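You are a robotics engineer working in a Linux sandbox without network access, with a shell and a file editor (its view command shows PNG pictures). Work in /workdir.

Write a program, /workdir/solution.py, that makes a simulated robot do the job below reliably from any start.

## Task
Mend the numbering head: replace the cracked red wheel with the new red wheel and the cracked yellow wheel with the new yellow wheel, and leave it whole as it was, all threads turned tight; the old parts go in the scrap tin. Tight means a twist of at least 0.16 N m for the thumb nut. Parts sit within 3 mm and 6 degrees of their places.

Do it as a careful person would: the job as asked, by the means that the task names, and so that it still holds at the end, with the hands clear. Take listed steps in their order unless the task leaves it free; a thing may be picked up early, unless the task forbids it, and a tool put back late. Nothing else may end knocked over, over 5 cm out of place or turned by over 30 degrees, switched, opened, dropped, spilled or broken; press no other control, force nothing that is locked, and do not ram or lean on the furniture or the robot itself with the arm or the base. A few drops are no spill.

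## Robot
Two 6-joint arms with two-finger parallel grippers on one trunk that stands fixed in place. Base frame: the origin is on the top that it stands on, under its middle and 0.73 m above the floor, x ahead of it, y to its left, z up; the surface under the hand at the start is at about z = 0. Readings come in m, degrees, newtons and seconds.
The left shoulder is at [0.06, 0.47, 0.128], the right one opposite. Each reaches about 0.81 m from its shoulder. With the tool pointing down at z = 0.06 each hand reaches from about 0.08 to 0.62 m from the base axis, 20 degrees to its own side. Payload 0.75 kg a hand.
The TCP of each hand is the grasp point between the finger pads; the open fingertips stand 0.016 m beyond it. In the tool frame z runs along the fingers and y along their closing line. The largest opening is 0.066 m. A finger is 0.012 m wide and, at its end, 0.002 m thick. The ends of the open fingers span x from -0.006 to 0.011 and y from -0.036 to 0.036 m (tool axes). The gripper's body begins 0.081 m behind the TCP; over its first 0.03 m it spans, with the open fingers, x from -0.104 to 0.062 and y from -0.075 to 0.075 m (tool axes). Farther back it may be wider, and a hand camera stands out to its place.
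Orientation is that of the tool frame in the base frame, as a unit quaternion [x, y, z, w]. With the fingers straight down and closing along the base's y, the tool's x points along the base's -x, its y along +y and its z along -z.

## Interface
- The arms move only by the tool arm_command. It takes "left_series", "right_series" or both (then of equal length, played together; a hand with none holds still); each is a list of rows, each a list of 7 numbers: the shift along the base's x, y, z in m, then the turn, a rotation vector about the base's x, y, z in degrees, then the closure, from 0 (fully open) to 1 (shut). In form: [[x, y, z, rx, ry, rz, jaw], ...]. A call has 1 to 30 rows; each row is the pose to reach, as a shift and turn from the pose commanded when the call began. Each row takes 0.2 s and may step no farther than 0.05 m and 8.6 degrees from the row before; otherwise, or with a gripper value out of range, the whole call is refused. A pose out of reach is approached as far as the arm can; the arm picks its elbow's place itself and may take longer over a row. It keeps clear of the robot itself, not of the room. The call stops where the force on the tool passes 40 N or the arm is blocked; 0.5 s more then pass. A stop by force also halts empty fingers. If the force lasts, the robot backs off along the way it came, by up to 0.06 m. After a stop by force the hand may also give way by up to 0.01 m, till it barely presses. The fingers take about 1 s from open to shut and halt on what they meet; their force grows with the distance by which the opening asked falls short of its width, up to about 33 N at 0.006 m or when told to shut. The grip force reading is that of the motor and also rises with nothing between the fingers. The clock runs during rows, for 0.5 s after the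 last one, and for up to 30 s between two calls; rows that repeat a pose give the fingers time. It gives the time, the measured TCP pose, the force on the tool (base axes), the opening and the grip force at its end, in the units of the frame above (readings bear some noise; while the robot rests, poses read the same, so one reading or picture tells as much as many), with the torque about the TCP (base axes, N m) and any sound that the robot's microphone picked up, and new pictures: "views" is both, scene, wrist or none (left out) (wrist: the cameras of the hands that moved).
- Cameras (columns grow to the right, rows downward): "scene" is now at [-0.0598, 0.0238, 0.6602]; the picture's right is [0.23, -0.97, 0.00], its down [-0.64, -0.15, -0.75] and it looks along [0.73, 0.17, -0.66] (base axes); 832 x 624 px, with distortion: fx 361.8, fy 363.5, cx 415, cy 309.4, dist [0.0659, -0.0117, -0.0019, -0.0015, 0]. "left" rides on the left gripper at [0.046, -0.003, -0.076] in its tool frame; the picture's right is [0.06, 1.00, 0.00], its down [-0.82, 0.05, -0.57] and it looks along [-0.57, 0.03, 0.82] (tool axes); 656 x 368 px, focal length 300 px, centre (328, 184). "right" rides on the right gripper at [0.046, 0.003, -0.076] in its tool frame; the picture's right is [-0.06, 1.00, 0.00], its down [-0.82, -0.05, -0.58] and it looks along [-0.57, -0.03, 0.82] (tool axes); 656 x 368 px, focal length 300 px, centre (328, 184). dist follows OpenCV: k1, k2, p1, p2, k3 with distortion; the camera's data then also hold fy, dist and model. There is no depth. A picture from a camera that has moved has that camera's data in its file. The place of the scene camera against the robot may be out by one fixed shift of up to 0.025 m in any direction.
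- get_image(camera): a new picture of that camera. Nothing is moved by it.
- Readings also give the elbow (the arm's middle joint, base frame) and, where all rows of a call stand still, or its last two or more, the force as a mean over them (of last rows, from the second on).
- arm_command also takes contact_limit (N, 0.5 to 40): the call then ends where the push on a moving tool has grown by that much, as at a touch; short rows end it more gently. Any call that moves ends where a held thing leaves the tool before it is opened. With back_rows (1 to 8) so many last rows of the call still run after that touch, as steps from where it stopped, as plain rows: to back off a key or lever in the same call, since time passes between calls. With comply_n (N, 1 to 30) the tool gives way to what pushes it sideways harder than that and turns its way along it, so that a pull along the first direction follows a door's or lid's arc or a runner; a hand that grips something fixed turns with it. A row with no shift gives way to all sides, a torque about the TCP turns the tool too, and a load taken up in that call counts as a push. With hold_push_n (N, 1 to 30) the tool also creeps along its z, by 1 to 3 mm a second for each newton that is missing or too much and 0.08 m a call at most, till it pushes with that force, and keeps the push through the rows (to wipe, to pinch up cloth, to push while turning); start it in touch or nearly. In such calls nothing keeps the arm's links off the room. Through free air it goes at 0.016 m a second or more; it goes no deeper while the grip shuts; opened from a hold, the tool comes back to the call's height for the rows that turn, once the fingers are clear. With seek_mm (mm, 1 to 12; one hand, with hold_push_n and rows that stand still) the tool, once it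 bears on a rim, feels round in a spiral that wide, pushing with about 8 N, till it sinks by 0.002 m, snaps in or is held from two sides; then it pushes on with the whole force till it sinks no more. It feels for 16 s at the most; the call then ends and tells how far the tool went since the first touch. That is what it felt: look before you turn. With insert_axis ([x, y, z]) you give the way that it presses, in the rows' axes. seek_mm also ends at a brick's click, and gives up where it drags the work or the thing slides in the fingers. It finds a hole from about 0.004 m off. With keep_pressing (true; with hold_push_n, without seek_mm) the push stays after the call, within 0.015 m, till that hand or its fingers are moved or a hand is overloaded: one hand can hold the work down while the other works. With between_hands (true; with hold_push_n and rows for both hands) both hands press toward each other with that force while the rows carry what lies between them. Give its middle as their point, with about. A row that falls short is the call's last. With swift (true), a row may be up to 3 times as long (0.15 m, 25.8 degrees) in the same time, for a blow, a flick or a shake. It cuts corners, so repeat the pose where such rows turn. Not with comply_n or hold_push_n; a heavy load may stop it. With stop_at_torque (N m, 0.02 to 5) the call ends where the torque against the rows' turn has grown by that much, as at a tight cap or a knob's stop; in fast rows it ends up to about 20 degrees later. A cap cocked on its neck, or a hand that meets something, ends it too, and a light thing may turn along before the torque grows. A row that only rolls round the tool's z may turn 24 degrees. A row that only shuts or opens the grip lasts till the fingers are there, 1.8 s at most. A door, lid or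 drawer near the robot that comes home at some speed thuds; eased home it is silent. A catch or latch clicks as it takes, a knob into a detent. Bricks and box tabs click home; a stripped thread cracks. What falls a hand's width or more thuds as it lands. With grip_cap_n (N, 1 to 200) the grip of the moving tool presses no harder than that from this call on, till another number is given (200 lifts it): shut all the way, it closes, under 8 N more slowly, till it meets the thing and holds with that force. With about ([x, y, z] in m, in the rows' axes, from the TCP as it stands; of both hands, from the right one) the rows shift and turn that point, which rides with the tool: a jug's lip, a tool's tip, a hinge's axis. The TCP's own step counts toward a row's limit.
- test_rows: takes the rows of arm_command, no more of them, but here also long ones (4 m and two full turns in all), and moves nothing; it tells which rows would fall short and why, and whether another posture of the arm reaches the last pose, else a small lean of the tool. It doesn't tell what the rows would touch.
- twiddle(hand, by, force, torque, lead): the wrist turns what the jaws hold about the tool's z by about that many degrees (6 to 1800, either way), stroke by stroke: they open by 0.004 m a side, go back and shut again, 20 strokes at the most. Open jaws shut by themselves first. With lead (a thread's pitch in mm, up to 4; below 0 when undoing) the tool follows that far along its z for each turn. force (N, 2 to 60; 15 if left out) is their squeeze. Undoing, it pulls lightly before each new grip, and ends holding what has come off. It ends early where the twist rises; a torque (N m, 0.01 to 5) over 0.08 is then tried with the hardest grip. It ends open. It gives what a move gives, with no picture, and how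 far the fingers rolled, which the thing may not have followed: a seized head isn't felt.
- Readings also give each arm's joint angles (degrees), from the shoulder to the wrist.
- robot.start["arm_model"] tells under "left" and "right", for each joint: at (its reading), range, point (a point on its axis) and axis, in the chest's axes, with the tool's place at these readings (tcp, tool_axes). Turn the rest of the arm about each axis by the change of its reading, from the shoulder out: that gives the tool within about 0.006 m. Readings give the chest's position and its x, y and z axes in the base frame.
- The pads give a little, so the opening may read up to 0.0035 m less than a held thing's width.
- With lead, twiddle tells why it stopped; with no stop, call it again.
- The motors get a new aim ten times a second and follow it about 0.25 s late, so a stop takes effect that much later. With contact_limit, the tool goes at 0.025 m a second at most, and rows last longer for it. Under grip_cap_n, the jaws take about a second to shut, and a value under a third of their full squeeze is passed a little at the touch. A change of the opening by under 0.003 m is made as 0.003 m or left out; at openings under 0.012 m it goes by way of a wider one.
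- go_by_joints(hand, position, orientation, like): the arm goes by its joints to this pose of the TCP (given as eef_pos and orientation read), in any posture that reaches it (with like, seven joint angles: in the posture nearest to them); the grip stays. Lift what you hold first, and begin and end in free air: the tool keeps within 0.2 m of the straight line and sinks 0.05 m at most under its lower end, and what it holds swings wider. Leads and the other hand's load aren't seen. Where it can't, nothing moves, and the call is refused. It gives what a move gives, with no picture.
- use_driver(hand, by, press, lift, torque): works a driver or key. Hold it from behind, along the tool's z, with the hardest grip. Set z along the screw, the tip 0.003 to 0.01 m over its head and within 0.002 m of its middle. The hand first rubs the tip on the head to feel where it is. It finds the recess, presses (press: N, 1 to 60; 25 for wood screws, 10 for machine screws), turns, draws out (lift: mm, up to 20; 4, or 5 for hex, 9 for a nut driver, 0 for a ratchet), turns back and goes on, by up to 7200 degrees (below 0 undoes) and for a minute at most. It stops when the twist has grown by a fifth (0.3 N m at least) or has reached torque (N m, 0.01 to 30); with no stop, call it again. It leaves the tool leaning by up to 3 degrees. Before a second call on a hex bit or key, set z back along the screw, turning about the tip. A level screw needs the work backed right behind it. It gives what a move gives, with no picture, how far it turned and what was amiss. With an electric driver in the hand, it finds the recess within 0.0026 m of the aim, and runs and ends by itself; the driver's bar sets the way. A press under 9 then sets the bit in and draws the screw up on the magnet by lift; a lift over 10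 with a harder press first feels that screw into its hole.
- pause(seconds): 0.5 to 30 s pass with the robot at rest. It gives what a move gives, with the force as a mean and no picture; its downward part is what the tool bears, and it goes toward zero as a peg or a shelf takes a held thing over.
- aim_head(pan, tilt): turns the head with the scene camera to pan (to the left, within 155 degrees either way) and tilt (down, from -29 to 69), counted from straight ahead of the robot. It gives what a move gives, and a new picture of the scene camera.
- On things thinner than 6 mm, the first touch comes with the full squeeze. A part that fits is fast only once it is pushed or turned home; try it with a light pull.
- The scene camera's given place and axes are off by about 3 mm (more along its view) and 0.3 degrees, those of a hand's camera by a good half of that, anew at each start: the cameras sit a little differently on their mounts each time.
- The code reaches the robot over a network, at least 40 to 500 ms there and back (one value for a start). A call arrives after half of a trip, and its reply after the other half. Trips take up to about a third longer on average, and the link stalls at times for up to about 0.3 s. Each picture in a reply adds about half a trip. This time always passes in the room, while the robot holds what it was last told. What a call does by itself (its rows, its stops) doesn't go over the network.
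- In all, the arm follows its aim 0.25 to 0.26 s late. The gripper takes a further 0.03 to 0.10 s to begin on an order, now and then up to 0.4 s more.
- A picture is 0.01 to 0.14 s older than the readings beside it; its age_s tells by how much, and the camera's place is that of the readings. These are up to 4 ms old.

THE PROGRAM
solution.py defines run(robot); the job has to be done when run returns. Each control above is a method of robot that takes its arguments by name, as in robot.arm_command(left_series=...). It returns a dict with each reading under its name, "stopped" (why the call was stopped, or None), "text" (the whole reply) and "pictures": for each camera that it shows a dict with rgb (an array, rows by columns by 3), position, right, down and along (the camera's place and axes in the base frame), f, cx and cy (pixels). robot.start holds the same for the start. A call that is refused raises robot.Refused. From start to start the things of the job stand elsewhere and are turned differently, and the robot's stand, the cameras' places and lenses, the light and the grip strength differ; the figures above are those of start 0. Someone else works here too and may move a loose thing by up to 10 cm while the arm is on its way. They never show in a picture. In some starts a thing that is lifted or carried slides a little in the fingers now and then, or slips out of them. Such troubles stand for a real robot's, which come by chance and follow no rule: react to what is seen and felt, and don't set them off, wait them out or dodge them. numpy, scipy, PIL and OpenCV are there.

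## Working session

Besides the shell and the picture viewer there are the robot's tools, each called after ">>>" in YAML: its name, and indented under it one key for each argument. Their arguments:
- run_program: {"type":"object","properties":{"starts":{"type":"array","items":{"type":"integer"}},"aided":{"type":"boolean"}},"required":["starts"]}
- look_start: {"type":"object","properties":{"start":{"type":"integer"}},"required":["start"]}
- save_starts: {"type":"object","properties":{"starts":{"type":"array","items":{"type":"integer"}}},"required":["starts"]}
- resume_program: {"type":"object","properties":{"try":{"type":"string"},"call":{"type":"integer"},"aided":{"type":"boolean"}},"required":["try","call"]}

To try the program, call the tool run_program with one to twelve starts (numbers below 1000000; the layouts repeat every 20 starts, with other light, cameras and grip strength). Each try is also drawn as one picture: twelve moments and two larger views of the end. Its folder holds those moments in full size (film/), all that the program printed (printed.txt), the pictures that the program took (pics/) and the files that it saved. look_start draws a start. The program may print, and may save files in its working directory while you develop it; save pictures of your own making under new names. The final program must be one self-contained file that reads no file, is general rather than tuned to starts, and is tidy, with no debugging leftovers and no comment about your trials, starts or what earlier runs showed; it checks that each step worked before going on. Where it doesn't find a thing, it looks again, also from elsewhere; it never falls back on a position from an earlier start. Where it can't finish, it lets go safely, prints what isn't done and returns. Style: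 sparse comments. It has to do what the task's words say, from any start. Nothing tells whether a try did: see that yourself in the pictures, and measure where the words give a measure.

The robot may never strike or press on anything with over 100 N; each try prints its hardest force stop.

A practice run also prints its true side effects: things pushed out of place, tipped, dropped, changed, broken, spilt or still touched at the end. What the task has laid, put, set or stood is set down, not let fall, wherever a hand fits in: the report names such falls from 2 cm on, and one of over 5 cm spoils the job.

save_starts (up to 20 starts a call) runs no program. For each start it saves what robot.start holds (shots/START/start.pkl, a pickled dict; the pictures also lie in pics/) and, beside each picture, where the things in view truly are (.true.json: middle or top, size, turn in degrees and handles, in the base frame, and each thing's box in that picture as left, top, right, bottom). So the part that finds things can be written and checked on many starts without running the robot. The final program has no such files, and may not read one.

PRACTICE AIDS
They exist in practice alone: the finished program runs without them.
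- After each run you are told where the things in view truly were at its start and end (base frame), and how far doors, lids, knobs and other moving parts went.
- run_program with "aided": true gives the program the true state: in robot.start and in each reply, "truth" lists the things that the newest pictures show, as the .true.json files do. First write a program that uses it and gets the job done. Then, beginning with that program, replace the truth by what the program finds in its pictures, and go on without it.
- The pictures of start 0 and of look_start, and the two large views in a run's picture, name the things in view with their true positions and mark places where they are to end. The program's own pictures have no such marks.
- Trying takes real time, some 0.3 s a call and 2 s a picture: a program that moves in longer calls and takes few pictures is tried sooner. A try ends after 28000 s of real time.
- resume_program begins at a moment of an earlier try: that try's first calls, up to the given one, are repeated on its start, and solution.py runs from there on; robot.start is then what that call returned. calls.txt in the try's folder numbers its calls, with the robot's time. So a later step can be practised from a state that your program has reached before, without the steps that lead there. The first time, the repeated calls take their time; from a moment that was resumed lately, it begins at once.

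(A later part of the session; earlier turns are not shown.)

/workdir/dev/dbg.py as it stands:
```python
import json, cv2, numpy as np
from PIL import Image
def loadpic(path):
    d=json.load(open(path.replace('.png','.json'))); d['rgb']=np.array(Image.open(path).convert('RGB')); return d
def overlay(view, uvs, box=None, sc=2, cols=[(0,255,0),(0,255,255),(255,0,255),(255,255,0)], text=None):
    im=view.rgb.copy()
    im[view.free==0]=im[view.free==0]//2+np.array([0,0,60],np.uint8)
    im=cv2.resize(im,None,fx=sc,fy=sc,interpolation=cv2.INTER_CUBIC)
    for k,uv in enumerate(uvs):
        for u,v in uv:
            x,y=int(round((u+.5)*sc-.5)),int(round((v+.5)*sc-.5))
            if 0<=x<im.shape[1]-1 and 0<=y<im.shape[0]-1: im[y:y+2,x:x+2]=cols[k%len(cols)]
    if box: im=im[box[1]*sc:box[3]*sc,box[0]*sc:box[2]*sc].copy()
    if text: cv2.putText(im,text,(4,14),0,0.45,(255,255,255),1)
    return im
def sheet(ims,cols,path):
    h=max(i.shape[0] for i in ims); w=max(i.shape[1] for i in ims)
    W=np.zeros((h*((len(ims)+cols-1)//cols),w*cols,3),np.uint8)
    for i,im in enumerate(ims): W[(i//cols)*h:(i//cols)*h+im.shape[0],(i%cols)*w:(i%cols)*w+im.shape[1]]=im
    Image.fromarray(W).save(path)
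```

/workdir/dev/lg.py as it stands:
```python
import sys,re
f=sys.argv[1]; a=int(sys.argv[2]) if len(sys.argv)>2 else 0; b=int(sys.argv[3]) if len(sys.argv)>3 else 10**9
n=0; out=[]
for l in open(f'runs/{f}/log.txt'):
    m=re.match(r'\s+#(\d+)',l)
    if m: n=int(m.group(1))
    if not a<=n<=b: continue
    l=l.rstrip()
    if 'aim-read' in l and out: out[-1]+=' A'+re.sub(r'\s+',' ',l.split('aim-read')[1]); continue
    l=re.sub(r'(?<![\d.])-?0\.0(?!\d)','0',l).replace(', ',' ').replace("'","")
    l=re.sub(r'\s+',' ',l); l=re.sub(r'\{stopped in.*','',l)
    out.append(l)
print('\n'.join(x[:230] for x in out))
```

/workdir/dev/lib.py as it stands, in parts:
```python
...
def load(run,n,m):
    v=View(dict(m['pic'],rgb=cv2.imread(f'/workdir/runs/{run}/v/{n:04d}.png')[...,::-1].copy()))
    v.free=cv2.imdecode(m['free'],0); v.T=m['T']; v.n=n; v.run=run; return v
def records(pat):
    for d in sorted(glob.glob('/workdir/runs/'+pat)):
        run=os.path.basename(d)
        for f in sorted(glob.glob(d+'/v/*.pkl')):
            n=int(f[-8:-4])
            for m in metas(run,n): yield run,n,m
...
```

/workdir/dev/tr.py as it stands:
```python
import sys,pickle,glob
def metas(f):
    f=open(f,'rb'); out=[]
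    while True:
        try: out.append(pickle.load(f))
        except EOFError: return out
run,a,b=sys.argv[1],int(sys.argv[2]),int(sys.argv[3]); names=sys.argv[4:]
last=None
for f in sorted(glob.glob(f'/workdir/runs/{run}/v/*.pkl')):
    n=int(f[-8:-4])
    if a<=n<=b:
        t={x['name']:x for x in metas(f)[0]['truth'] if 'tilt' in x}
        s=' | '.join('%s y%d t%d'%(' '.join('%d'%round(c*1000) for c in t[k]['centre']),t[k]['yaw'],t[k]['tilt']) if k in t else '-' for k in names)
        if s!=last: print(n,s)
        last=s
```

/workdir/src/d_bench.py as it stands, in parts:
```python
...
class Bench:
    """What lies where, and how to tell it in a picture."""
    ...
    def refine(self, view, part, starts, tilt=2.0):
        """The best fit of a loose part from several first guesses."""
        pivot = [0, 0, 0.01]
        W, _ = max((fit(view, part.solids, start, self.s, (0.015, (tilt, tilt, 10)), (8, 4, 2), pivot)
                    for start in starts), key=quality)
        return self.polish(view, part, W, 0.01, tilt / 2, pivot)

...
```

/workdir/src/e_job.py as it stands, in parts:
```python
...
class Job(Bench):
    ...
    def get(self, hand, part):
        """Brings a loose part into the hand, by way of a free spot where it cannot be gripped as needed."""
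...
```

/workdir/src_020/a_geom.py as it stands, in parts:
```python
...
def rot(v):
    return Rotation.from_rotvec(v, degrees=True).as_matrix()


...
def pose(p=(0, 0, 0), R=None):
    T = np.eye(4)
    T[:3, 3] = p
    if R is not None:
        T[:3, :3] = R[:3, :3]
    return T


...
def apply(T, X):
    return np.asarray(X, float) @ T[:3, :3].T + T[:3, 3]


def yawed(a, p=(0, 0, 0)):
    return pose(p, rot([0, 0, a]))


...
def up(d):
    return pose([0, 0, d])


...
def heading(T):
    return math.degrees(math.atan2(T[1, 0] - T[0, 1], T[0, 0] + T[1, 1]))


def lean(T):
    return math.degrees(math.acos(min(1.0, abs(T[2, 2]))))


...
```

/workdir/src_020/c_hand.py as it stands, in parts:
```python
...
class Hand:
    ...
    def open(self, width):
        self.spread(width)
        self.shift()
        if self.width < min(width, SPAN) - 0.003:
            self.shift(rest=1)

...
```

View /workdir/pics/m.png

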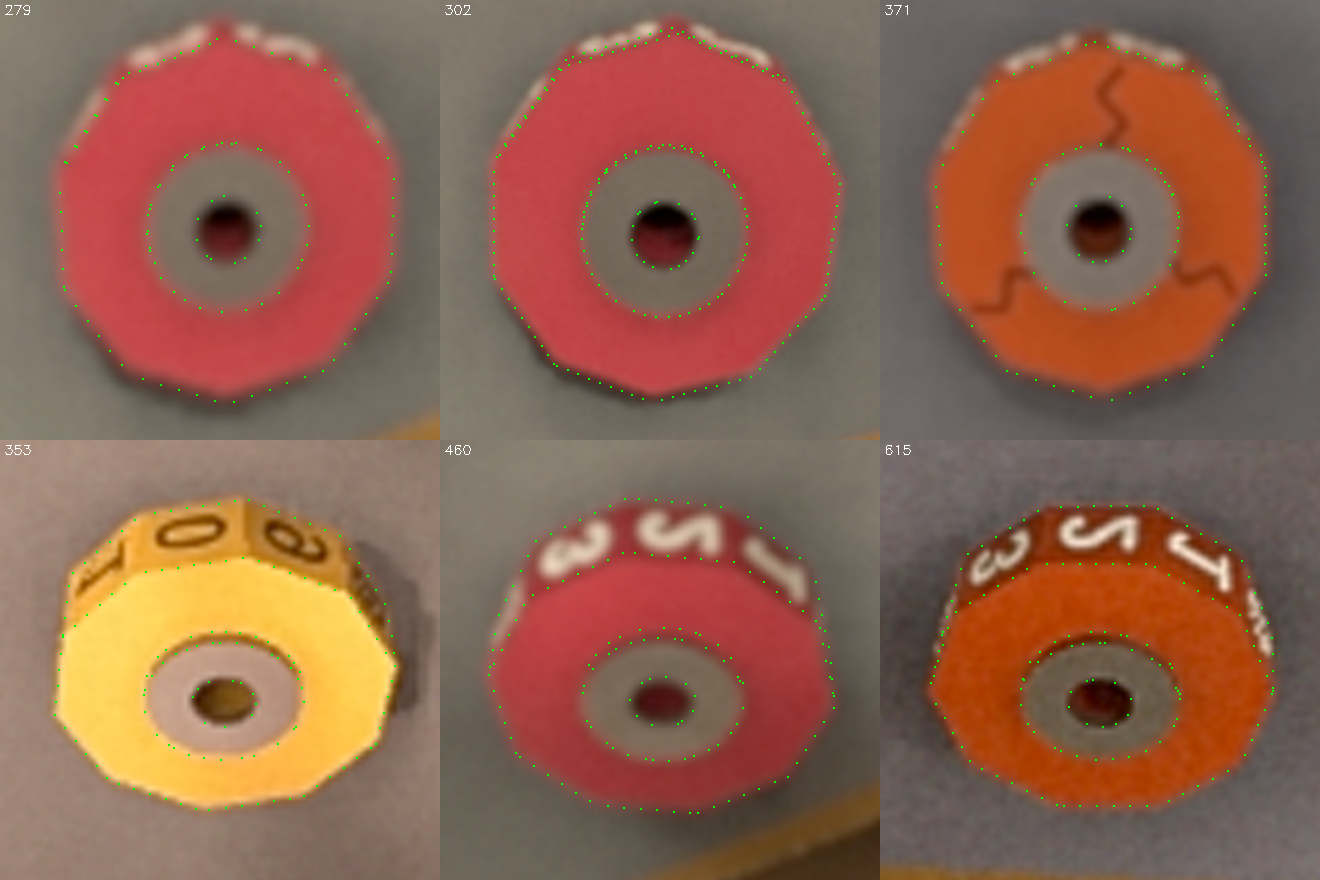

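```bash
cd /workdir && cat > dev/ln.py <<'E'
exec(open('dev/lib.py').read())
B=Bench(); out=[]
for run,n,m in records('0[12][03-6]_start*'):
    if 'near' not in m or 'wheel' not in m['name'] or not m['truth'] or m['q']<0.6: continue
    t={x['name']:x for x in m['truth'] if 'tilt' in x}.get(m['name'])
    if t is None or np.hypot(*(np.array(t['centre'])-m['W'][:3,3])[:2])>0.03: continue
    v=load(run,n,m); B.s=m['s']; part=B.red
    guess=yawed(heading(m['W']),[*apply(m['W'],[0,0,.011])[:2],m['near'][2,3]])
    W,q=B.refine(v,part,[guess@yawed(a) for a in (-12,0,12)])
    tipped=[guess @ up(0.006) @ pose(R=rot(rot([0, 0, a]) @ [28, 0, 0])) @ yawed(b, [0, 0, -0.006]) for a in range(0, 360, 45) for b in (0, 12, 24)]
    L,b=B.refine(v,part,tipped,tilt=10)
    out.append((t['tilt'],q,b,lean(L)))
    if t['tilt']>3 or (b>q and lean(L)>10): print(run,n,m['name'],t['tilt'],'flat %.2f lean %.2f at %.0f'%(q,b,lean(L)))
A=np.array(out); print(len(A), np.percentile(A[A[:,0]<3,1],[0,5,50]))
E
python dev/ln.py;  python dev/lg.py 020_start13 505 535 | cut -c1-140; python dev/tr.py 020_start13 500 540 "thumb nut"; grep -A4 "check the" runs/020_start13/log.txt | grep -v "^  #" | grep -v aim; python dev/tr.py 020_start13 150 300 "white wheel" "cracked red wheel" "blue wheel" "service block"
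```

```text
014_start2 375 yellow wheel 33 flat 0.59 lean 0.80 at 34
014_start3 227 red wheel 0 flat 0.76 lean 0.79 at 11
015_start1 262 red wheel 0 flat 0.79 lean 0.82 at 11
015_start4 194 cracked red wheel 0 flat 0.77 lean 0.81 at 10
015_start4 229 cracked red wheel 0 flat 0.75 lean 0.80 at 12
015_start7 311 yellow wheel 0 flat 0.78 lean 0.80 at 11
015_start8 207 blue wheel 0 flat 0.75 lean 0.76 at 13
016_start0 157 cracked yellow wheel 0 flat 0.83 lean 0.84 at 11
016_start0 169 cracked yellow wheel 0 flat 0.80 lean 0.80 at 14
016_start0 353 cracked red wheel 20 flat 0.78 lean 0.84 at 18
016_start0 672 yellow wheel 0 flat 0.82 lean 0.83 at 11
016_start12 390 yellow wheel 26 flat 0.61 lean 0.79 at 27
020_start0 155 cracked yellow wheel 180 flat 0.77 lean 0.78 at 18
020_start0 158 cracked yellow wheel 180 flat 0.76 lean 0.75 at 17
020_start0 181 cracked yellow wheel 180 flat 0.75 lean 0.76 at 26
020_start12 370 yellow wheel 26 flat 0.66 lean 0.78 at 26
020_start13 423 yellow wheel 25 flat 0.67 lean 0.80 at 26
020_start17 315 cracked red wheel 0 flat 0.79 lean 0.82 at 13
020_start17 328 cracked red wheel 0 flat 0.77 lean 0.82 at 11
020_start17 350 cracked red wheel 0 flat 0.80 lean 0.83 at 12
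020_start17 371 cracked red wheel 0 flat 0.78 lean 0.82 at 15
020_start17 392 cracked red wheel 0 flat 0.77 lean 0.82 at 12
020_start17 412 cracked red wheel 0 flat 0.79 lean 0.83 at 13
020_start17 434 cracked red wheel 0 flat 0.78 lean 0.82 at 15
020_start17 456 cracked red wheel 0 flat 0.79 lean 0.82 at 13
020_start17 478 cracked red wheel 0 flat 0.81 lean 0.84 at 12
020_start17 499 cracked red wheel 0 flat 0.79 lean 0.82 at 12
020_start17 521 cracked red wheel 0 flat 0.79 lean 0.82 at 12
020_start17 542 cracked red wheel 0 flat 0.80 lean 0.83 at 12
020_start17 562 cracked red wheel 0 flat 0.78 lean 0.82 at 13
020_start17 583 cracked red wheel 0 flat 0.80 lean 0.82 at 13
020_start17 688 yellow wheel 0 flat 0.81 lean 0.82 at 14
020_start18 279 red wheel 0 flat 0.77 lean 0.80 at 15
020_start18 299 red wheel 0 flat 0.78 lean 0.80 at 11
020_start18 322 red wheel 0 flat 0.78 lean 0.81 at 12
020_start18 346 red wheel 0 flat 0.78 lean 0.81 at 12
020_start18 367 red wheel 0 flat 0.78 lean 0.81 at 12
020_start18 389 red wheel 0 flat 0.77 lean 0.80 at 12
020_start18 413 red wheel 0 flat 0.77 lean 0.80 at 11
020_start18 435 red wheel 0 flat 0.77 lean 0.81 at 12
020_start18 457 red wheel 0 flat 0.77 lean 0.80 at 11
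020_start18 521 blue wheel 0 flat 0.76 lean 0.80 at 10
020_start18 552 yellow wheel 0 flat 0.65 lean 0.68 at 15
020_start19 174 cracked yellow wheel 0 flat 0.71 lean 0.72 at 19
020_start19 259 cracked red wheel 0 flat 0.79 lean 0.80 at 12
020_start2 316 red wheel 0 flat 0.81 lean 0.81 at 11
020_start2 385 yellow wheel 32 flat 0.56 lean 0.78 at 33
020_start26 254 red wheel 0 flat 0.79 lean 0.80 at 10
257 [0.65 0.74 0.8 ]
 #505 741 L (1r [0 0 -5.5 0 -0.1 -0.1]) > p [319.0 152.3 105.7] z [2.3 2.1] y92.7 F [-2.7 -0.7 10.3] T0.04 w42.9/26 A [ 1.09 3.44 -6.08] [0.
 rel [-0.1 -0.4 79.2 -0.1 0 0.1] level 84.235 seat 85.3
 #506 742 L (1r [0 0 0 0 0 0]) > p [319.4 152.4 103.8] z [2.5 1.9] y92.7 F [-0.2 -0.5 2.8] T0.05 w61.1/0 A [ 0.69 3.34 -4.18] [0.53 0.6 0.18
 #507 744 L (2r [0 0 43.0 0 0 0]) > p [317.3 155.5 133.4] z [1.4 3.4] y92.5 F [-0.9 0.1 -1.4] T0.02 w61.1/0 A [2.79 0.24 9.22] [-0.98 -0.49 
 see 508 head q0.82 [320.1 157.4 7.7 -0.7 0 -87.2]
 head [318.7 157.5 7.7 0 0 -87.2] skew [-3.43 0.12 0.02]
 see 508 end plate q0.82 [318.8 157.5 88.0 0.1 0.2 -87.2]
 on shaft end plate 85.363 0.031 0.091
TRUTH [(end plate [0.316 0.15 0.093] -89.0 0) (service block [0.316 0.157 0.058] -89.0 0)]
===== tighten the thumb nut
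 #509 746 L (2r [0 0 47.3 0 0 0]) > p [318.3 155.1 180.8] z [1.4 3.8] y93.0 F [0.7 -1.0 -1.4] T0.03 w65.9/0 A [1.79 0.64 9.12] [-1.38 -0.41 
 #510 747 L (3r [-11.2 104.3 -8.1 -2.2 -1.9 12.7]) > p [309.0 255.8 182.4] z [3.5 1.4] y105.0 F [0.8 -1.6 0.5] T0.00 w65.9/0 A [-0.11 4.21 -
 places thumb nut [(0.87 [299.1 283.4]) (0.06 [213.0 193.6]) (0.05 [417.2 328.9]) (0.05 [420.9 267.4])]
 see 511 thumb nut q0.85 [299.5 284.6 6.1 0.5 -0.5 16.0]
 grip 90 room 0.043
== grasp thumb nut left 90
 #512 749 L (1r [-9.5 28.7 -9.7 1.1 1.1 0.9]) > p [299.8 285.4 174.2] z [2.5 2.3] y106.5 F [0.3 -1.5 -0.2] T-0.03 w37.7/0 A [-0.39 3.36 -2.0
 #513 751 L (4r [-0.2 -0.7 -91.8 0.4 0.3 -0.5]) > p [299.6 286.5 87.0] z [3.1 2.0] y105.8 F [0.7 -0.9 1.5] T-0.02 w37.7/0 A [-0.42 1.53 -6.6
 see 514 thumb nut q0.80 [300.1 284.7 8.4 0.6 -1.9 14.8]
 #515 753 L (2r [0.4 -1.7 -37.1 0.6 0.8 -0.8]) > p [300.4 285.7 49.6] z [2.0 2.8] y105.2 F [0.5 0 0.1] T0.03 w37.7/0 A [-0.78 0.68 -6.39] [ 
 see 516 thumb nut q0.74 [300.3 283.1 10.2 1.0 0.7 16.3]
 #517 754 L (1r [0 -2.2 -16.1 -0.2 -0.2 0.9]) > p [301.7 284.3 33.9] z [2.2 2.5] y106.3 F [0.9 0 1.2] T-0.04 w37.7/0 A [-2.06 -0.08 -6.76] [
 #518 756 L (1r [-1.1 -1.0 -1.2 0.1 0 0]) > p [300.8 283.3 32.0] z [2.2 2.5] y106.4 F [0.3 0.3 1.3] T-0.01 w37.7/0 A [-2.25 -0.06 -6.08] [ 0
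 #519 757 L (2r [0 0 0 0 0 0]) > p [301.0 283.5 31.7] z [2.3 2.7] y106.5 F [0.3 -0.1 1.0] T-0.04 w0/26 {grip_cap_n: 40} A [-2.45 -0.26 -5.78
TROUBLE the fingers missed the thumb nut
===== tighten the thumb nut
 #520 759 L (1r [0 0 0 0 0 0]) > p [300.5 282.9 31.7] z [2.3 2.7] y106.4 F [0.2 -0.1 0.7] T0.00 w55.1/0 A [-1.95 0.34 -5.78] [ 0.17 0.94 -0.
 #521 761 L (5r [0 0 149.0 0 0 0]) > p [298.1 283.8 171.1] z [1.2 3.8] y106.9 F [0.8 -1.2 -1.9] T0.04 w55.1/0 A [ 0.45 -0.56 3.82] [-0.9 -0.
===== tighten the thumb nut
 #522 763 L (1r [9.5 -24.6 1.6 -1.2 -1.0 0.1]) > p [308.5 260.3 177.7] z [2.4 2.2] y105.9 F [-0.5 0.6 -1.2] T-0.04 w65.9/0 A [-0.41 -1.68 -1
 places thumb nut [(0.8 [252.7 371.1]) (0.06 [212.3 198.6]) (0.05 [208.7 264.0]) (0.04 [184.9 331.9])]
 see 523 thumb nut q0.73 [253.1 370.9 8.3 0.4 -0.5 -12.5]
 #524 765 L (3r [-43.3 88.8 -5.0 -0.2 -0.5 13.0]) > p [267.5 340.9 176.0] z [3.0 2.2] y118.6 F [1.4 -1.2 0.6] T-0.03 w65.9/0 A [-2.73 6.49 -
 places thumb nut [(0.84 [255.5 373.4]) (0.07 [194.8 454.7]) (0.06 [208.2 270.2]) (0.04 [296.7 460.7])]
 see 525 thumb nut q0.82 [256.1 373.0 9.3 0.8 -0.6 -4.5]
 grip 120 room 0.084
== grasp thumb nut left 120
 #526 767 L (1r [-11.3 32.0 -3.3 0.8 1.3 -3.0]) > p [254.7 374.1 173.9] z [2.1 2.9] y116.1 F [1.4 -0.9 0.5] T0.03 w38.1/0 A [-1.21 5.31 -5.6
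 #527 769 L (4r [1.3 -1.0 -88.4 0.1 0.4 -0.5]) > p [254.2 375.5 86.0] z [2.0 2.7] y115.4 F [-0.4 0.2 0.7] T0.03 w38.1/0 A [ 0.59 2.91 -6.22]
 see 528 thumb nut q0.77 [256.2 373.9 9.6 1.2 -1.7 -6.4]
 #529 770 L (2r [1.8 -1.5 -35.1 0.3 0.4 -1.5]) > p [257.8 373.7 51.8] z [1.7 2.7] y114.3 F [1.2 0.4 0.6] T0.03 w38.1/0 A [-1.19 3.23 -7.09] 
 see 530 thumb nut q0.75 [256.8 372.4 10.2 -0.1 0.6 -3.0]
 #531 772 L (1r [-0.9 -1.0 -18.1 0.2 0 2.2]) > p [258.2 375.1 34.5] z [1.4 3.4] y116.3 F [1.4 -0.2 0.6] T-0.06 w38.1/0 A [-2.48 0.79 -7.92] 
 #532 773 L (1r [-1.2 -2.2 -1.7 -0.3 -0.2 0.5]) > p [256.7 372.9 31.6] z [1.7 3.1] y116.9 F [0.8 0.4 0.5] T-0.04 w38.1/0 A [-2.2 0.77 -6.72]
 #533 775 L (2r [0 0 0 0 0 0]) > p [256.5 371.7 31.3] z [1.6 2.8] y117.1 F [0 0.5 1.3] T0.03 w24.4/33 {grip_cap_n: 40} A [-2. 1.97 -6.42] [ 
 taken [0.6 0 -21.1 -0.2 0 -120.0]
== bring thumb nut
 #534 777 L (5r [0 0 149.4 0 0 0]) > p [253.5 372.7 171.7] z [0.3 3.4] y116.9 F [0 -0.3 -1.8] T0.05 w24.4/33 A [1. 0.97 2.58] [-0.33 -0.22 -
 #535 779 L (6r [-24.7 -216.8 1.0 -0.1 0.2 -26.3]) > p [229.1 159.2 172.9] z [2.0 2.9] y91.2 F [-1.0 2.0 -2.3] T0.03 w24.4/33 A [ 0.66 -2.31
 held [0.9 0 -23.5 -0.1 0 -177.6] loose q0.83 [0.6 0.3 -23.3 1.3 -1.1 -178.1]
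 see 536 held thumb nut q0.81 [228.6 160.7 149.4 1.1 -1.4 -86.4]
 see 536 head q0.74 [320.2 162.6 6.8 -0.6 -0.4 -87.3]
508 298 283 15 y-61 t0
523 254 372 15 y-94 t0
536 225 159 157 y-122 t2
540 316 157 134 y-122 t1
===== check the stripped head
--
===== check the stripped head
158 315 157 42 y-86 t0 | 315 157 56 y-86 t0 | 315 157 69 y-86 t0 | 316 157 58 y-89 t0
234 315 157 42 y-86 t0 | 315 157 56 y-86 t0 | 463 174 160 y25 t1 | 315 157 58 y-89 t0
243 315 157 42 y-86 t0 | 315 157 56 y-86 t0 | 400 239 14 y26 t0 | 315 157 58 y-89 t0
264 316 157 42 y-85 t0 | 293 -98 163 y-75 t19 | 400 239 14 y26 t0 | 315 157 58 y-89 t0
268 316 157 42 y-85 t0 | 363 -9 59 y-70 t0 | 400 239 14 y26 t0 | 315 157 58 y-89 t0
276 316 157 42 y-85 t0 | 375 -10 18 y-70 t0 | 400 239 14 y26 t0 | 315 157 58 y-89 t0
```

```bash
cd /workdir && wc -l src/*.py && cat src/a_geom.py src/b_vision.py
```

```text
  148 src/a_geom.py
  155 src/b_vision.py
  199 src/c_hand.py
  259 src/d_bench.py
  677 src/e_job.py
   64 src/z_log.py
 1502 total
"""Mends the numbering head: strips it, scraps the cracked wheels and builds it up with the new ones."""
import math
from collections import Counter
from functools import cached_property

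import cv2
import numpy as np
from scipy.optimize import least_squares
from scipy.spatial import ConvexHull
from scipy.spatial.transform import Rotation

MM = 0.001
DOWN = np.diag([-1.0, 1.0, -1.0])


class Trouble(Exception):
    """A step did not work out; the job puts things straight and tries it again."""


# Poses are 4 x 4 matrices, angles are in degrees.

def rot(v):
    return Rotation.from_rotvec(v, degrees=True).as_matrix()


def rotvec(R):
    return Rotation.from_matrix(R[:3, :3]).as_rotvec(degrees=True)


def pose(p=(0, 0, 0), R=None):
    T = np.eye(4)
    T[:3, 3] = p
    if R is not None:
        T[:3, :3] = R[:3, :3]
    return T


def inv(T):
    return pose(-T[:3, :3].T @ T[:3, 3], T[:3, :3].T)


def apply(T, X):
    return np.asarray(X, float) @ T[:3, :3].T + T[:3, 3]


def yawed(a, p=(0, 0, 0)):
    return pose(p, rot([0, 0, a]))


def down(yaw, p=(0, 0, 0)):
    return yawed(yaw, p) @ pose(R=DOWN)


def up(d):
    return pose([0, 0, d])


def wrap(a, period=360):
    return (a + period / 2) % period - period / 2


def heading(T):
    return math.degrees(math.atan2(T[1, 0] - T[0, 1], T[0, 0] + T[1, 1]))


def lean(T):
    return math.degrees(math.acos(min(1.0, abs(T[2, 2]))))


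def levelled(T, pivot=(0, 0, 0)):
    return yawed(heading(T), apply(T, pivot)) @ pose(-np.asarray(pivot))


def apart(A, B):
    return float(np.linalg.norm(A[:2, 3] - B[:2, 3]))


def circle(r, z, n=24, x=0.0, phase=0.0):
    a = np.radians(phase + np.arange(n) * 360 / n)
    return np.c_[x + r * np.cos(a), r * np.sin(a), np.full(n, z)]


class Solid:
    """A convex body, given by its corners in mm."""

    def __init__(self, points):
        self.points = P = np.asarray(points, float) * MM
        hull = ConvexHull(P)
        self.planes = np.unique(hull.equations.round(9), axis=0)
        rows = []
        for i, tri in enumerate(hull.simplices):
            for k, j in enumerate(hull.neighbors[i]):
                n1, n2 = hull.equations[i, :3], hull.equations[j, :3]
                if j > i and n1 @ n2 < 0.9999:
                    a, b = np.delete(tri, k)
                    rows.append([P[a], P[b], n1, n2])
        self.a, self.b, self.n1, self.n2 = np.array(rows).transpose(1, 0, 2)
        self.sharp = (self.n1 * self.n2).sum(1) < math.cos(math.radians(50))

    def edges(self, eye):
        f1 = (self.n1 * (eye - self.a)).sum(1) > 0
        f2 = (self.n2 * (eye - self.a)).sum(1) > 0
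        seen = (f1 != f2) | (f1 & self.sharp)
        return self.a[seen], self.b[seen]

    def hides(self, X, eye):
        n, d = self.planes[:, :3], self.planes[:, 3] + 0.05 * MM
        u, v = X @ n.T + d, (eye - X) @ n.T
        t = -u / np.where(np.abs(v) < 1e-12, 1e-12, v)
        return np.where(v < 0, t, 0).max(1).clip(0) < np.where(v >= 0, t, 1).min(1)


def lathe(profile, n=24, x=0.0, phase=0.0):
    return Solid(np.vstack([circle(r, z, n, x, phase) for r, z in profile]))


def disc(r, z, x=0.0):
    return Solid(np.vstack([circle(r, z, 20, x), [[x, 0, z - 0.05]]]))


def box(x0, x1, y, z0, z1, r=0.0):
    bevel = r * np.array([(1, 0, 0), (0, 1, 0), (0, 0, 1), (.71, .71, 0), (.71, 0, .71), (0, .71, .71)])
    corner = np.array([x1 - x0, 2 * y, z1 - z0]) / 2 - r + bevel
    points = np.vstack([corner * [i, j, k] for i in (-1, 1) for j in (-1, 1) for k in (-1, 1)])
    return Solid(np.unique(points, axis=0) + [(x0 + x1) / 2, 0, (z0 + z1) / 2])


# The head's design in mm, z along the shaft and x toward the guide pin. Its scale is measured.

PITCH = 14.0
SHAFT_TOP = 107.1
FRAME = [box(-58.9, 58.9, 42.3, 0, 20, 2), box(-23.6, 40.1, 23, 20, 30),
         lathe([(3.06, 30), (3.06, 97.9), (1.75, 100.2)], 12, x=31.1),
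         lathe([(4, 30), (4, 105), (3, SHAFT_TOP)], 12)]


def wheel(z=0.0):
    return [lathe([(22, z), (22, z + 11.55)], 10, phase=18),
            lathe([(10.14, z + 11.55), (10.14, z + 13.6)]), disc(4.1, z + 13.7)]


def plate(z=0.0):
    return [box(-23.6, 40.1, 23, z, z + 10), disc(4.5, z + 10.1), disc(3.6, z + 10.1, 31.1)]


def nut(z=0.0):
    return [lathe([(13.44, z + 4.3), (13.44, z + 15), (13, z + 16)]),
            lathe([(8, z), (8, z + 4.3)]), disc(3.9, z + 16.1)]


class View:
    """A picture with its camera. Its tone holds log brightness, redness and yellowness."""

    def __init__(self, pic):
        self.rgb, self.f, self.c = pic['rgb'], pic['f'], np.array([pic['cx'], pic['cy']])
        if pic.get('dist') is not None:
            lens, plain = (np.array([[self.f, 0, self.c[0]], [0, fy, self.c[1]], [0, 0, 1]])
                           for fy in (pic['fy'], self.f))
            self.rgb = cv2.undistort(self.rgb, lens, np.array(pic['dist']), None, plain)
        axes = np.c_[pic['right'], pic['down'], pic['along']]
        self.T = pose(pic['position'], Rotation.from_matrix(axes).as_matrix())
        r, g, b = cv2.split(np.log(cv2.GaussianBlur(self.rgb.astype(np.float32), (0, 0), 0.7) + 20))
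        self.tone = cv2.merge([(r + g + b) / 3, 1.5 * (r - g), (r + g) / 2 - b])
        self.free = np.ones(self.rgb.shape[:2], np.uint8)

    def project(self, Xc):
        return self.f * Xc[..., :2] / np.maximum(Xc[..., 2:], 1e-3) + self.c

    def pixels(self, X):
        return self.project(apply(inv(self.T), X))

    def is_free(self, uv):
        h, w = self.free.shape
        u, v = np.moveaxis(np.round(uv).astype(int), -1, 0)
        inside = (u > 2) & (u < w - 3) & (v > 2) & (v < h - 3)
        return inside & (self.free[v.clip(0, h - 1), u.clip(0, w - 1)] > 0)

    def cover(self, polygon):
        mask = cv2.fillPoly(np.zeros_like(self.free), [np.round(polygon).astype(np.int32)], 1)
        self.free = self.free & (1 - cv2.dilate(mask, np.ones((9, 9), np.uint8)))

    def median_tone(self, X):
        uv = self.pixels(X)
        uv = uv[self.is_free(uv)]
        return np.median(sample(self.tone, uv), 0) if len(uv) else np.zeros(3)

    @cached_property
    def grain(self):
        """Each pixel's edge direction, as a vector at twice its angle, about 1 long on a clear edge."""
        gx, gy = (cv2.Sobel(self.tone, cv2.CV_32F, *order) / 8 for order in ((1, 0), (0, 1)))
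        xx, yy, xy = (gx * gx).sum(2), (gy * gy).sum(2), (gx * gy).sum(2)
        return cv2.GaussianBlur(np.dstack([xx - yy, 2 * xy]) / (xx + yy + 0.03 ** 2)[..., None], (0, 0), 1.0)


def sample(img, uv):
    flat = uv.astype(np.float32).reshape(uv.shape[0], -1, 2)
    out = cv2.remap(img, flat[..., 0], flat[..., 1], cv2.INTER_LINEAR, borderMode=cv2.BORDER_REPLICATE)
    return out.reshape(uv.shape[:-1] + img.shape[2:])


def outline(view, solids, W, s, gap=3.0):
    """Points on the visible edges of the solids at pose W and scale s, with their pixels and normals."""
    T = inv(view.T) @ W
    eye = inv(T)[:3, 3] / s
    a, b = (np.vstack(ends) for ends in zip(*(solid.edges(eye) for solid in solids)))
    length = np.linalg.norm(view.project(apply(T, a * s)) - view.project(apply(T, b * s)), axis=1).clip(0, 600)
    run = np.cumsum(length)
    marks = np.arange(gap / 2, run[-1], gap)
    e = np.searchsorted(run, marks)
    D = (b - a)[e]
    X = b[e] - D * ((run[e] - marks) / length[e])[:, None]
    seen = ~np.any([solid.hides(X, eye) for solid in solids], 0)
    X, D = X[seen] * s, D[seen]
    uv = view.project(apply(T, X))
    t = view.project(apply(T, X + 1e-3 * D)) - uv
    t /= np.linalg.norm(t, axis=1, keepdims=True) + 1e-12
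    return X, uv, np.c_[-t[:, 1], t[:, 0]]


def edge_peaks(view, uv, n, reach):
    d = np.arange(-reach - 1, reach + 1.1, 0.5)
    line = uv[:, None] + d[:, None] * n[:, None]
    side = 1.5 * np.c_[n[:, 1], -n[:, 0]][:, None]
    p = sum(sample(view.tone, line + k * side) for k in (-1, 0, 1)) / 3
    g = np.linalg.norm(p[:, 2:] - p[:, :-2], axis=2)
    lo, mid, hi = g[:, :-2], g[:, 1:-1], g[:, 2:]
    peak = (mid >= lo) & (mid > hi)
    at = d[2:-2] + 0.25 * (lo - hi) / np.minimum(lo - 2 * mid + hi, -1e-6) * peak
    return at, peak * mid ** 2 / (mid ** 2 + 0.05 ** 2)


def fit(view, solids, W, s, sd=(0.01, 3.0), reaches=(6, 3), pivot=(0, 0, 0)):
    """Draws the solids onto the picture's edges. sd: how far the pivot may shift and the body turn.

    Returns the pose and the share of the outline that lies on an edge."""
    T = T0 = inv(view.T) @ W @ pose(pivot)
    prior = np.diag(1 / np.r_[np.broadcast_to(sd[0], 3), np.radians(np.broadcast_to(sd[1], 3))] ** 2)
    for reach in reaches:
        X, uv, n = outline(view, solids, W, s)
        free = view.is_free(uv)
        if free.sum() < 20:
            return W, 0.0
        X, uv, n = X[free] - pivot, uv[free], n[free]
        at, strength = edge_peaks(view, uv, n, reach)
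        for sigma in np.geomspace(reach / 2, max(reach / 5, 0.7), 6):
            Xc = apply(T, X)
            off = at - ((view.project(Xc) - uv) * n).sum(1)[:, None]
            w = strength * np.exp(-0.5 * (off / sigma) ** 2)
            w /= w.sum(1, keepdims=True) + 0.15
            g = np.c_[n, -(n * Xc[:, :2]).sum(1) / Xc[:, 2]] * (view.f / Xc[:, 2:]) @ T[:3, :3]
            J = np.c_[g, np.cross(X, g)]
            D = inv(T0) @ T
            k = 0.15 / sigma ** 2
            step = np.linalg.solve(k * (J.T * w.sum(1)) @ J + prior,
                                   k * J.T @ (w * off).sum(1) - prior @ np.r_[D[:3, 3], np.radians(rotvec(D))])
            T = T @ pose(step[:3], rot(np.degrees(step[3:])))
        W = view.T @ T @ inv(pose(pivot))
    return W, float(w.sum(1).mean())


def quality(result):
    return result[1]


def search(view, solids, W, s, radius, turns=(0,), paint=None, favour=None, count=1):
    """Slides the solids about W in its plane; returns the best places as (score, pose).

    paint: a picture that is 1 where the colour is right, and the points that should show that colour.
    favour: gives a weight to each place."""
    step = 1.5 * abs((inv(view.T) @ W)[2, 3]) / view.f
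    step = max(step, radius / 250)
    half = math.ceil(radius / step)
    K = np.array([[view.f, 0, view.c[0]], [0, view.f, view.c[1]], [0, 0, 1]]) @ inv(view.T)[:3]

    def sweep(img, point):
        H = K @ np.c_[[step, 0, 0, 0], [0, step, 0, 0], np.r_[point - [half * step, half * step, 0], 1]]
        return cv2.warpPerspective(img, H, (2 * half + 1,) * 2, flags=cv2.INTER_LINEAR | cv2.WARP_INVERSE_MAP)

    grain = np.dstack([view.grain * view.free[..., None], view.free]).astype(np.float32)
    maps = []
    for turn in turns:
        X, _, n = outline(view, solids, W @ yawed(turn), s)
        some = np.unique(np.linspace(0, len(X) - 1, 90).astype(int)) if len(X) else []
        total, seen = np.zeros((2, 2 * half + 1, 2 * half + 1), np.float32)
        for point, (c, d) in zip(apply(W @ yawed(turn), X[some]), n[some]):
            g = sweep(grain, point)
            total += g[..., 0] * np.float32(c * c - d * d) + g[..., 1] * np.float32(2 * c * d)
            seen += g[..., 2]
        score = total / np.maximum(seen, 0.5 * len(some) + 1)
        if paint is not None:
            score *= np.mean([sweep(paint[0], point) for point in apply(W @ yawed(turn), paint[1])], 0)
        maps.append(score)
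    score, turn = np.max(maps, 0), np.argmax(maps, 0)
    y, x = np.mgrid[-half:half + 1, -half:half + 1] * step
    shifts = np.dstack([x, y, 0 * x])
    if favour is not None:
        score *= favour(W[:3, 3] + shifts)
    found = []
    for _ in range(count):
        j, i = np.unravel_index(score.argmax(), score.shape)
        found.append((float(score[j, i]), pose(shifts[j, i]) @ W @ yawed(turns[turn[j, i]])))
        cv2.circle(score, (int(i), int(j)), math.ceil(0.02 / step), -1, -1)
    return found
```

```bash
cd /workdir && cat src/c_hand.py
```

```text
FINGER = np.array([[12.8, 13.1, -8.7], [8.0, 0.55, 17.1], [-2.2, 0.3, 16.0], [-17.6, 4.5, -28.7]]) * MM
TIP = 0.016
SPAN = 0.066


def gripper(opening):
    """Points on the outside of the fingers, the body and the camera, in the tool's frame."""
    fingers = [[i * x, j * (opening / MM / 2 + y), z] for i in (-1, 0, 1) for j in (-1, 1)
               for x, y, z in ((8, 2, 16), (11, 7, 5), (15, 13, -9), (22, 25, -40), (28, 36, -65))]
    body = [[x, y, -81] for x in np.linspace(-104, 40, 10) for y in np.linspace(-75, 75, 11) if x > -45 or abs(y) < 50]
    rest = [[62, y, -62] for y in (-12, 0, 12)] + [[x, y, -111] for x in (-40, 0, 40) for y in (-105, 105)]
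    return np.array(fingers + body + rest) * MM


class Hand:
    """One arm. read is the pose it reports, aim the one it was last sent, T the reading less its known tilt.

    hold is the pose of the held part in the tool's frame, taken that pose when it was gripped."""

    def __init__(self, robot, side):
        self.robot, self.side = robot, side
        model = robot.start['arm_model'][side]
        shoulder, elbow, wrist = np.array(model['point'])[[1, 3, 5]]
        self.shoulder = shoulder + robot.start['chest position']
        self.arm = np.linalg.norm(elbow - shoulder) + np.linalg.norm(wrist - elbow) - 0.010
        self.length = np.linalg.norm(model['tcp'] - wrist)
        self.note(robot.start)
        self.aim = self.read.copy()
        self.jaw = 0.0
        self.skew = np.eye(3)
        self.mount = inv(self.read) @ View(robot.start['pictures'][side]).T
        self.parked = self.calibrated = self.anchored = False
        self.part = self.hold = self.taken = None
        self.full, self.balks = 0.0, 0

    def note(self, reply):
        mine = {key[len(self.side) + 1:]: value for key, value in reply.items() if key.startswith(self.side)}
        self.read = pose(mine['eef_pos'], Rotation.from_quat(mine['orientation']).as_matrix())
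        self.width, self.joints = mine['gripper_width'], list(mine['joint angles'])
        self.force = np.array(mine.get('mean force', mine['contact_force']))
        self.torque = np.array(mine['wrist_torque'])
        return reply

    def bearing(self, T):
        return math.degrees(math.atan2(T[1, 3] - self.shoulder[1], T[0, 3] - self.shoulder[0]))

    def twist(self, T):
        """The wrist's roll at a pose."""
        return wrap(heading(T[:3, :3] @ DOWN) - self.bearing(T))

    def lack(self, T):
        """How far a pose lies out of reach."""
        return np.linalg.norm(T[:3, 3] - self.length * T[:3, 2] - self.shoulder) - self.arm

    def within_reach(self, T):
        """The pose, leaned outward as little as the arm's reach allows."""
        nod = rot(rot([0, 0, self.bearing(T)]) @ [0, -0.5, 0])
        for _ in range(70):
            if self.lack(T) > 0:
                T = pose(T[:3, 3], nod @ T[:3, :3])
        return T

    @property
    def error(self):
        Z = rot([0, 0, self.bearing(self.read)])
        return Z @ self.skew @ Z.T

    @property
    def T(self):
        return pose(self.read[:3, 3], self.error @ self.read[:3, :3])

    def level(self, upright, trust=1.0):
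        """Learns the tilt of the readings from the seen axis of something that stands upright."""
        Z = rot([0, 0, self.bearing(self.read)])
        self.skew = Z.T @ rot(trust * np.degrees(np.cross(upright, [0, 0, 1]))) @ self.error @ Z

    def off(self, goal):
        goal = self.within_reach(pose(goal[:3, 3], self.error.T @ goal[:3, :3]))
        return goal[:3, 3] - self.read[:3, 3], rotvec(goal[:3, :3] @ self.read[:3, :3].T)

    def shift(self, d=(0, 0, 0), w=(0, 0, 0), step=0.03, turn=8.0, rest=0, **options):
        """Moves the aim; returns why the move was stopped, if it was."""
        d, w = np.array(d, float), np.array(w, float)
        n = math.ceil(max(np.linalg.norm(d) / step, np.linalg.norm(w) / turn, 1e-6))
        if n + rest > 30:
            return (self.shift(d / 2, w / 2, step, turn, **options)
                    or self.shift(d / 2, w / 2, step, turn, rest, **options))
        return self.play([np.r_[d, w] * k / n for k in [*range(1, n + 1), *[n] * rest]], **options)

    def play(self, path, **options):
        rows = [[*map(float, row), self.jaw] for row in path]
        reply = self.note(self.robot.arm_command(**{self.side + '_series': rows}, **options))
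        stop, d, w = reply['stopped'], rows[-1][:3], rows[-1][3:6]
        self.anchored &= not any('out of reach' in key for key in reply)
        self.aim = pose(self.aim[:3, 3] + d, rot(w) @ self.aim[:3, :3])
        if stop:
            self.aim = pose(self.read[:3, 3], self.read if 'measured one' in stop else self.aim)
        log('       aim-read', (self.aim - self.read)[:3, 3] / MM, rotvec(self.aim[:3, :3] @ self.read[:3, :3].T))
        if self.part and (self.width < self.full - 0.008 or 'left the tool' in (stop or '')):
            raise Trouble(f'the {self.part.name} slipped from the fingers')
        if stop and ('passed its limit' in stop or 'blocked' in stop):
            raise Trouble(f'the {self.side} hand ran into something')
        return stop

    def anchor(self):
        """Sends the arm to about where it reads, so that its aim is known and it can roll on the spot."""
        aim = self.within_reach(up(0.008) @ self.read)
        self.note(self.robot.go_by_joints(hand=self.side, position=aim[:3, 3].tolist(), like=self.joints,
                                          orientation=Rotation.from_matrix(aim[:3, :3]).as_quat().tolist()))
        self.aim, self.anchored = aim, True

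    def roll(self, by, turn=23.0, **options):
        return self.shift(w=-by * self.aim[:3, 2], turn=turn, **options)

    def wobble(self, by):
        tilts = (1, 0), (0, 0), (-1, 0), (0, 1), (0, 0), (0, -1), (0, 0)
        self.play([[0, 0, 0, by * x, by * y, 0] for x, y in tilts for _ in range(3 if x or y else 1)])

    def rise(self, z):
        for _ in range(4):
            if self.read[2, 3] < z - 0.008:
                self.shift(*self.off(up(z + 0.008 - self.read[2, 3]) @ self.T))

    def spread(self, width):
        """Sets the opening for the moves that follow."""
        self.jaw = float(np.clip(1 - width / SPAN, 0, 1))

    def open(self, width):
        self.spread(width)
        self.shift()
        if self.width < min(width, SPAN) - 0.003:
            self.shift(rest=1)

    def shut(self, force):
        self.jaw = 1.0
        self.shift(rest=1, grip_cap_n=force)

    def go(self, goal, step=0.04):
        by = self.twist(goal) - self.twist(self.T) + self.bearing(goal) - self.bearing(self.T)
        spare = 8 * max(apart(goal, self.T) / step, 4)
        if abs(by) > spare:
            self.roll(np.clip(by, -165 - self.twist(self.T), 165 - self.twist(self.T)))
        return self.shift(*self.off(goal), step=step)

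    def settle(self, goal, tol=0.0012, ztol=0.002, wtol=1.5, tries=5):
        """Corrects the aim by the readings until the hand is at the goal. Rising is jerky, so too low is better."""
        stuck = 0
        for _ in range(tries):
            d, w = self.off(goal)
            level = -ztol < d[2] < 2.2 * ztol
            if level and np.hypot(*d[:2]) < tol and np.linalg.norm(w) < wtol:
                break
            z = self.read[2, 3]
            dz = min(d[2], 0) if level else 0.95 * d[2] + 0.002 * stuck * np.sign(d[2])
            self.shift([*0.85 * d[:2], dz], 0.85 * w, step=0.025)
            if self.force[2] > 10:
                raise Trouble(f'something is in the way of the {self.side} hand')
            stuck = not level and (self.read[2, 3] - z) / d[2] < 0.2

    def fingers(self, view, mount):
        return [view.project(apply(inv(mount), (FINGER + [0, self.width / 2, 0]) * [1, sign, 1])) for sign in (-1, 1)]

    def look(self):
        view = View(self.robot.get_image(camera=self.side)['pictures'][self.side])
        view.T = self.T @ self.mount
        for (c, a, b, d), x in zip(self.fingers(view, self.mount), (-50, 700)):
            view.cover([(x, c[1] - 5), c, a, b, d, b + 4 * (d - b), (x, 900)])
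        return view

    def calibrate(self):
        """Finds the camera's true place on the hand from the outline of the fingers."""
        view = self.look()

        def marks(x):
            out = []
            for line in self.fingers(view, pose(x) @ self.mount):
                for a, b in zip(line, line[1:]):
                    t = (b - a) / np.linalg.norm(b - a)
                    out.append(np.c_[a + np.outer(np.linspace(0.1, 0.85, 20), b - a), [[-t[1], t[0]]] * 20])
            return np.vstack(out)

        def refined(shift):
            def miss(x):
                return ((marks(x) - m)[:, :2] * m[:, 2:]).sum(1) - at[best]

            for reach in (12, 6, 3, 2):
                m = marks(shift)
                at, strength = edge_peaks(view, m[:, :2], m[:, 2:], reach)
                best = np.arange(len(m)), (strength * np.exp(-0.5 * (at / reach) ** 2)).argmax(1)
                shift = least_squares(lambda x: miss(x) * strength[best], shift,
                                      loss='cauchy', f_scale=reach / 4, x_scale=MM).x
            return shift, np.mean(strength[best] * np.exp(-miss(shift) ** 2))

        shift, q = max((refined(np.array([x, 0, z]) * MM) for x in (-3, 0, 3) for z in (-6, -2, 2, 6)), key=quality)
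        log('mount', self.side, shift / MM, q)
        self.mount = pose(shift) @ self.mount
        self.calibrated = q > 0.72
```

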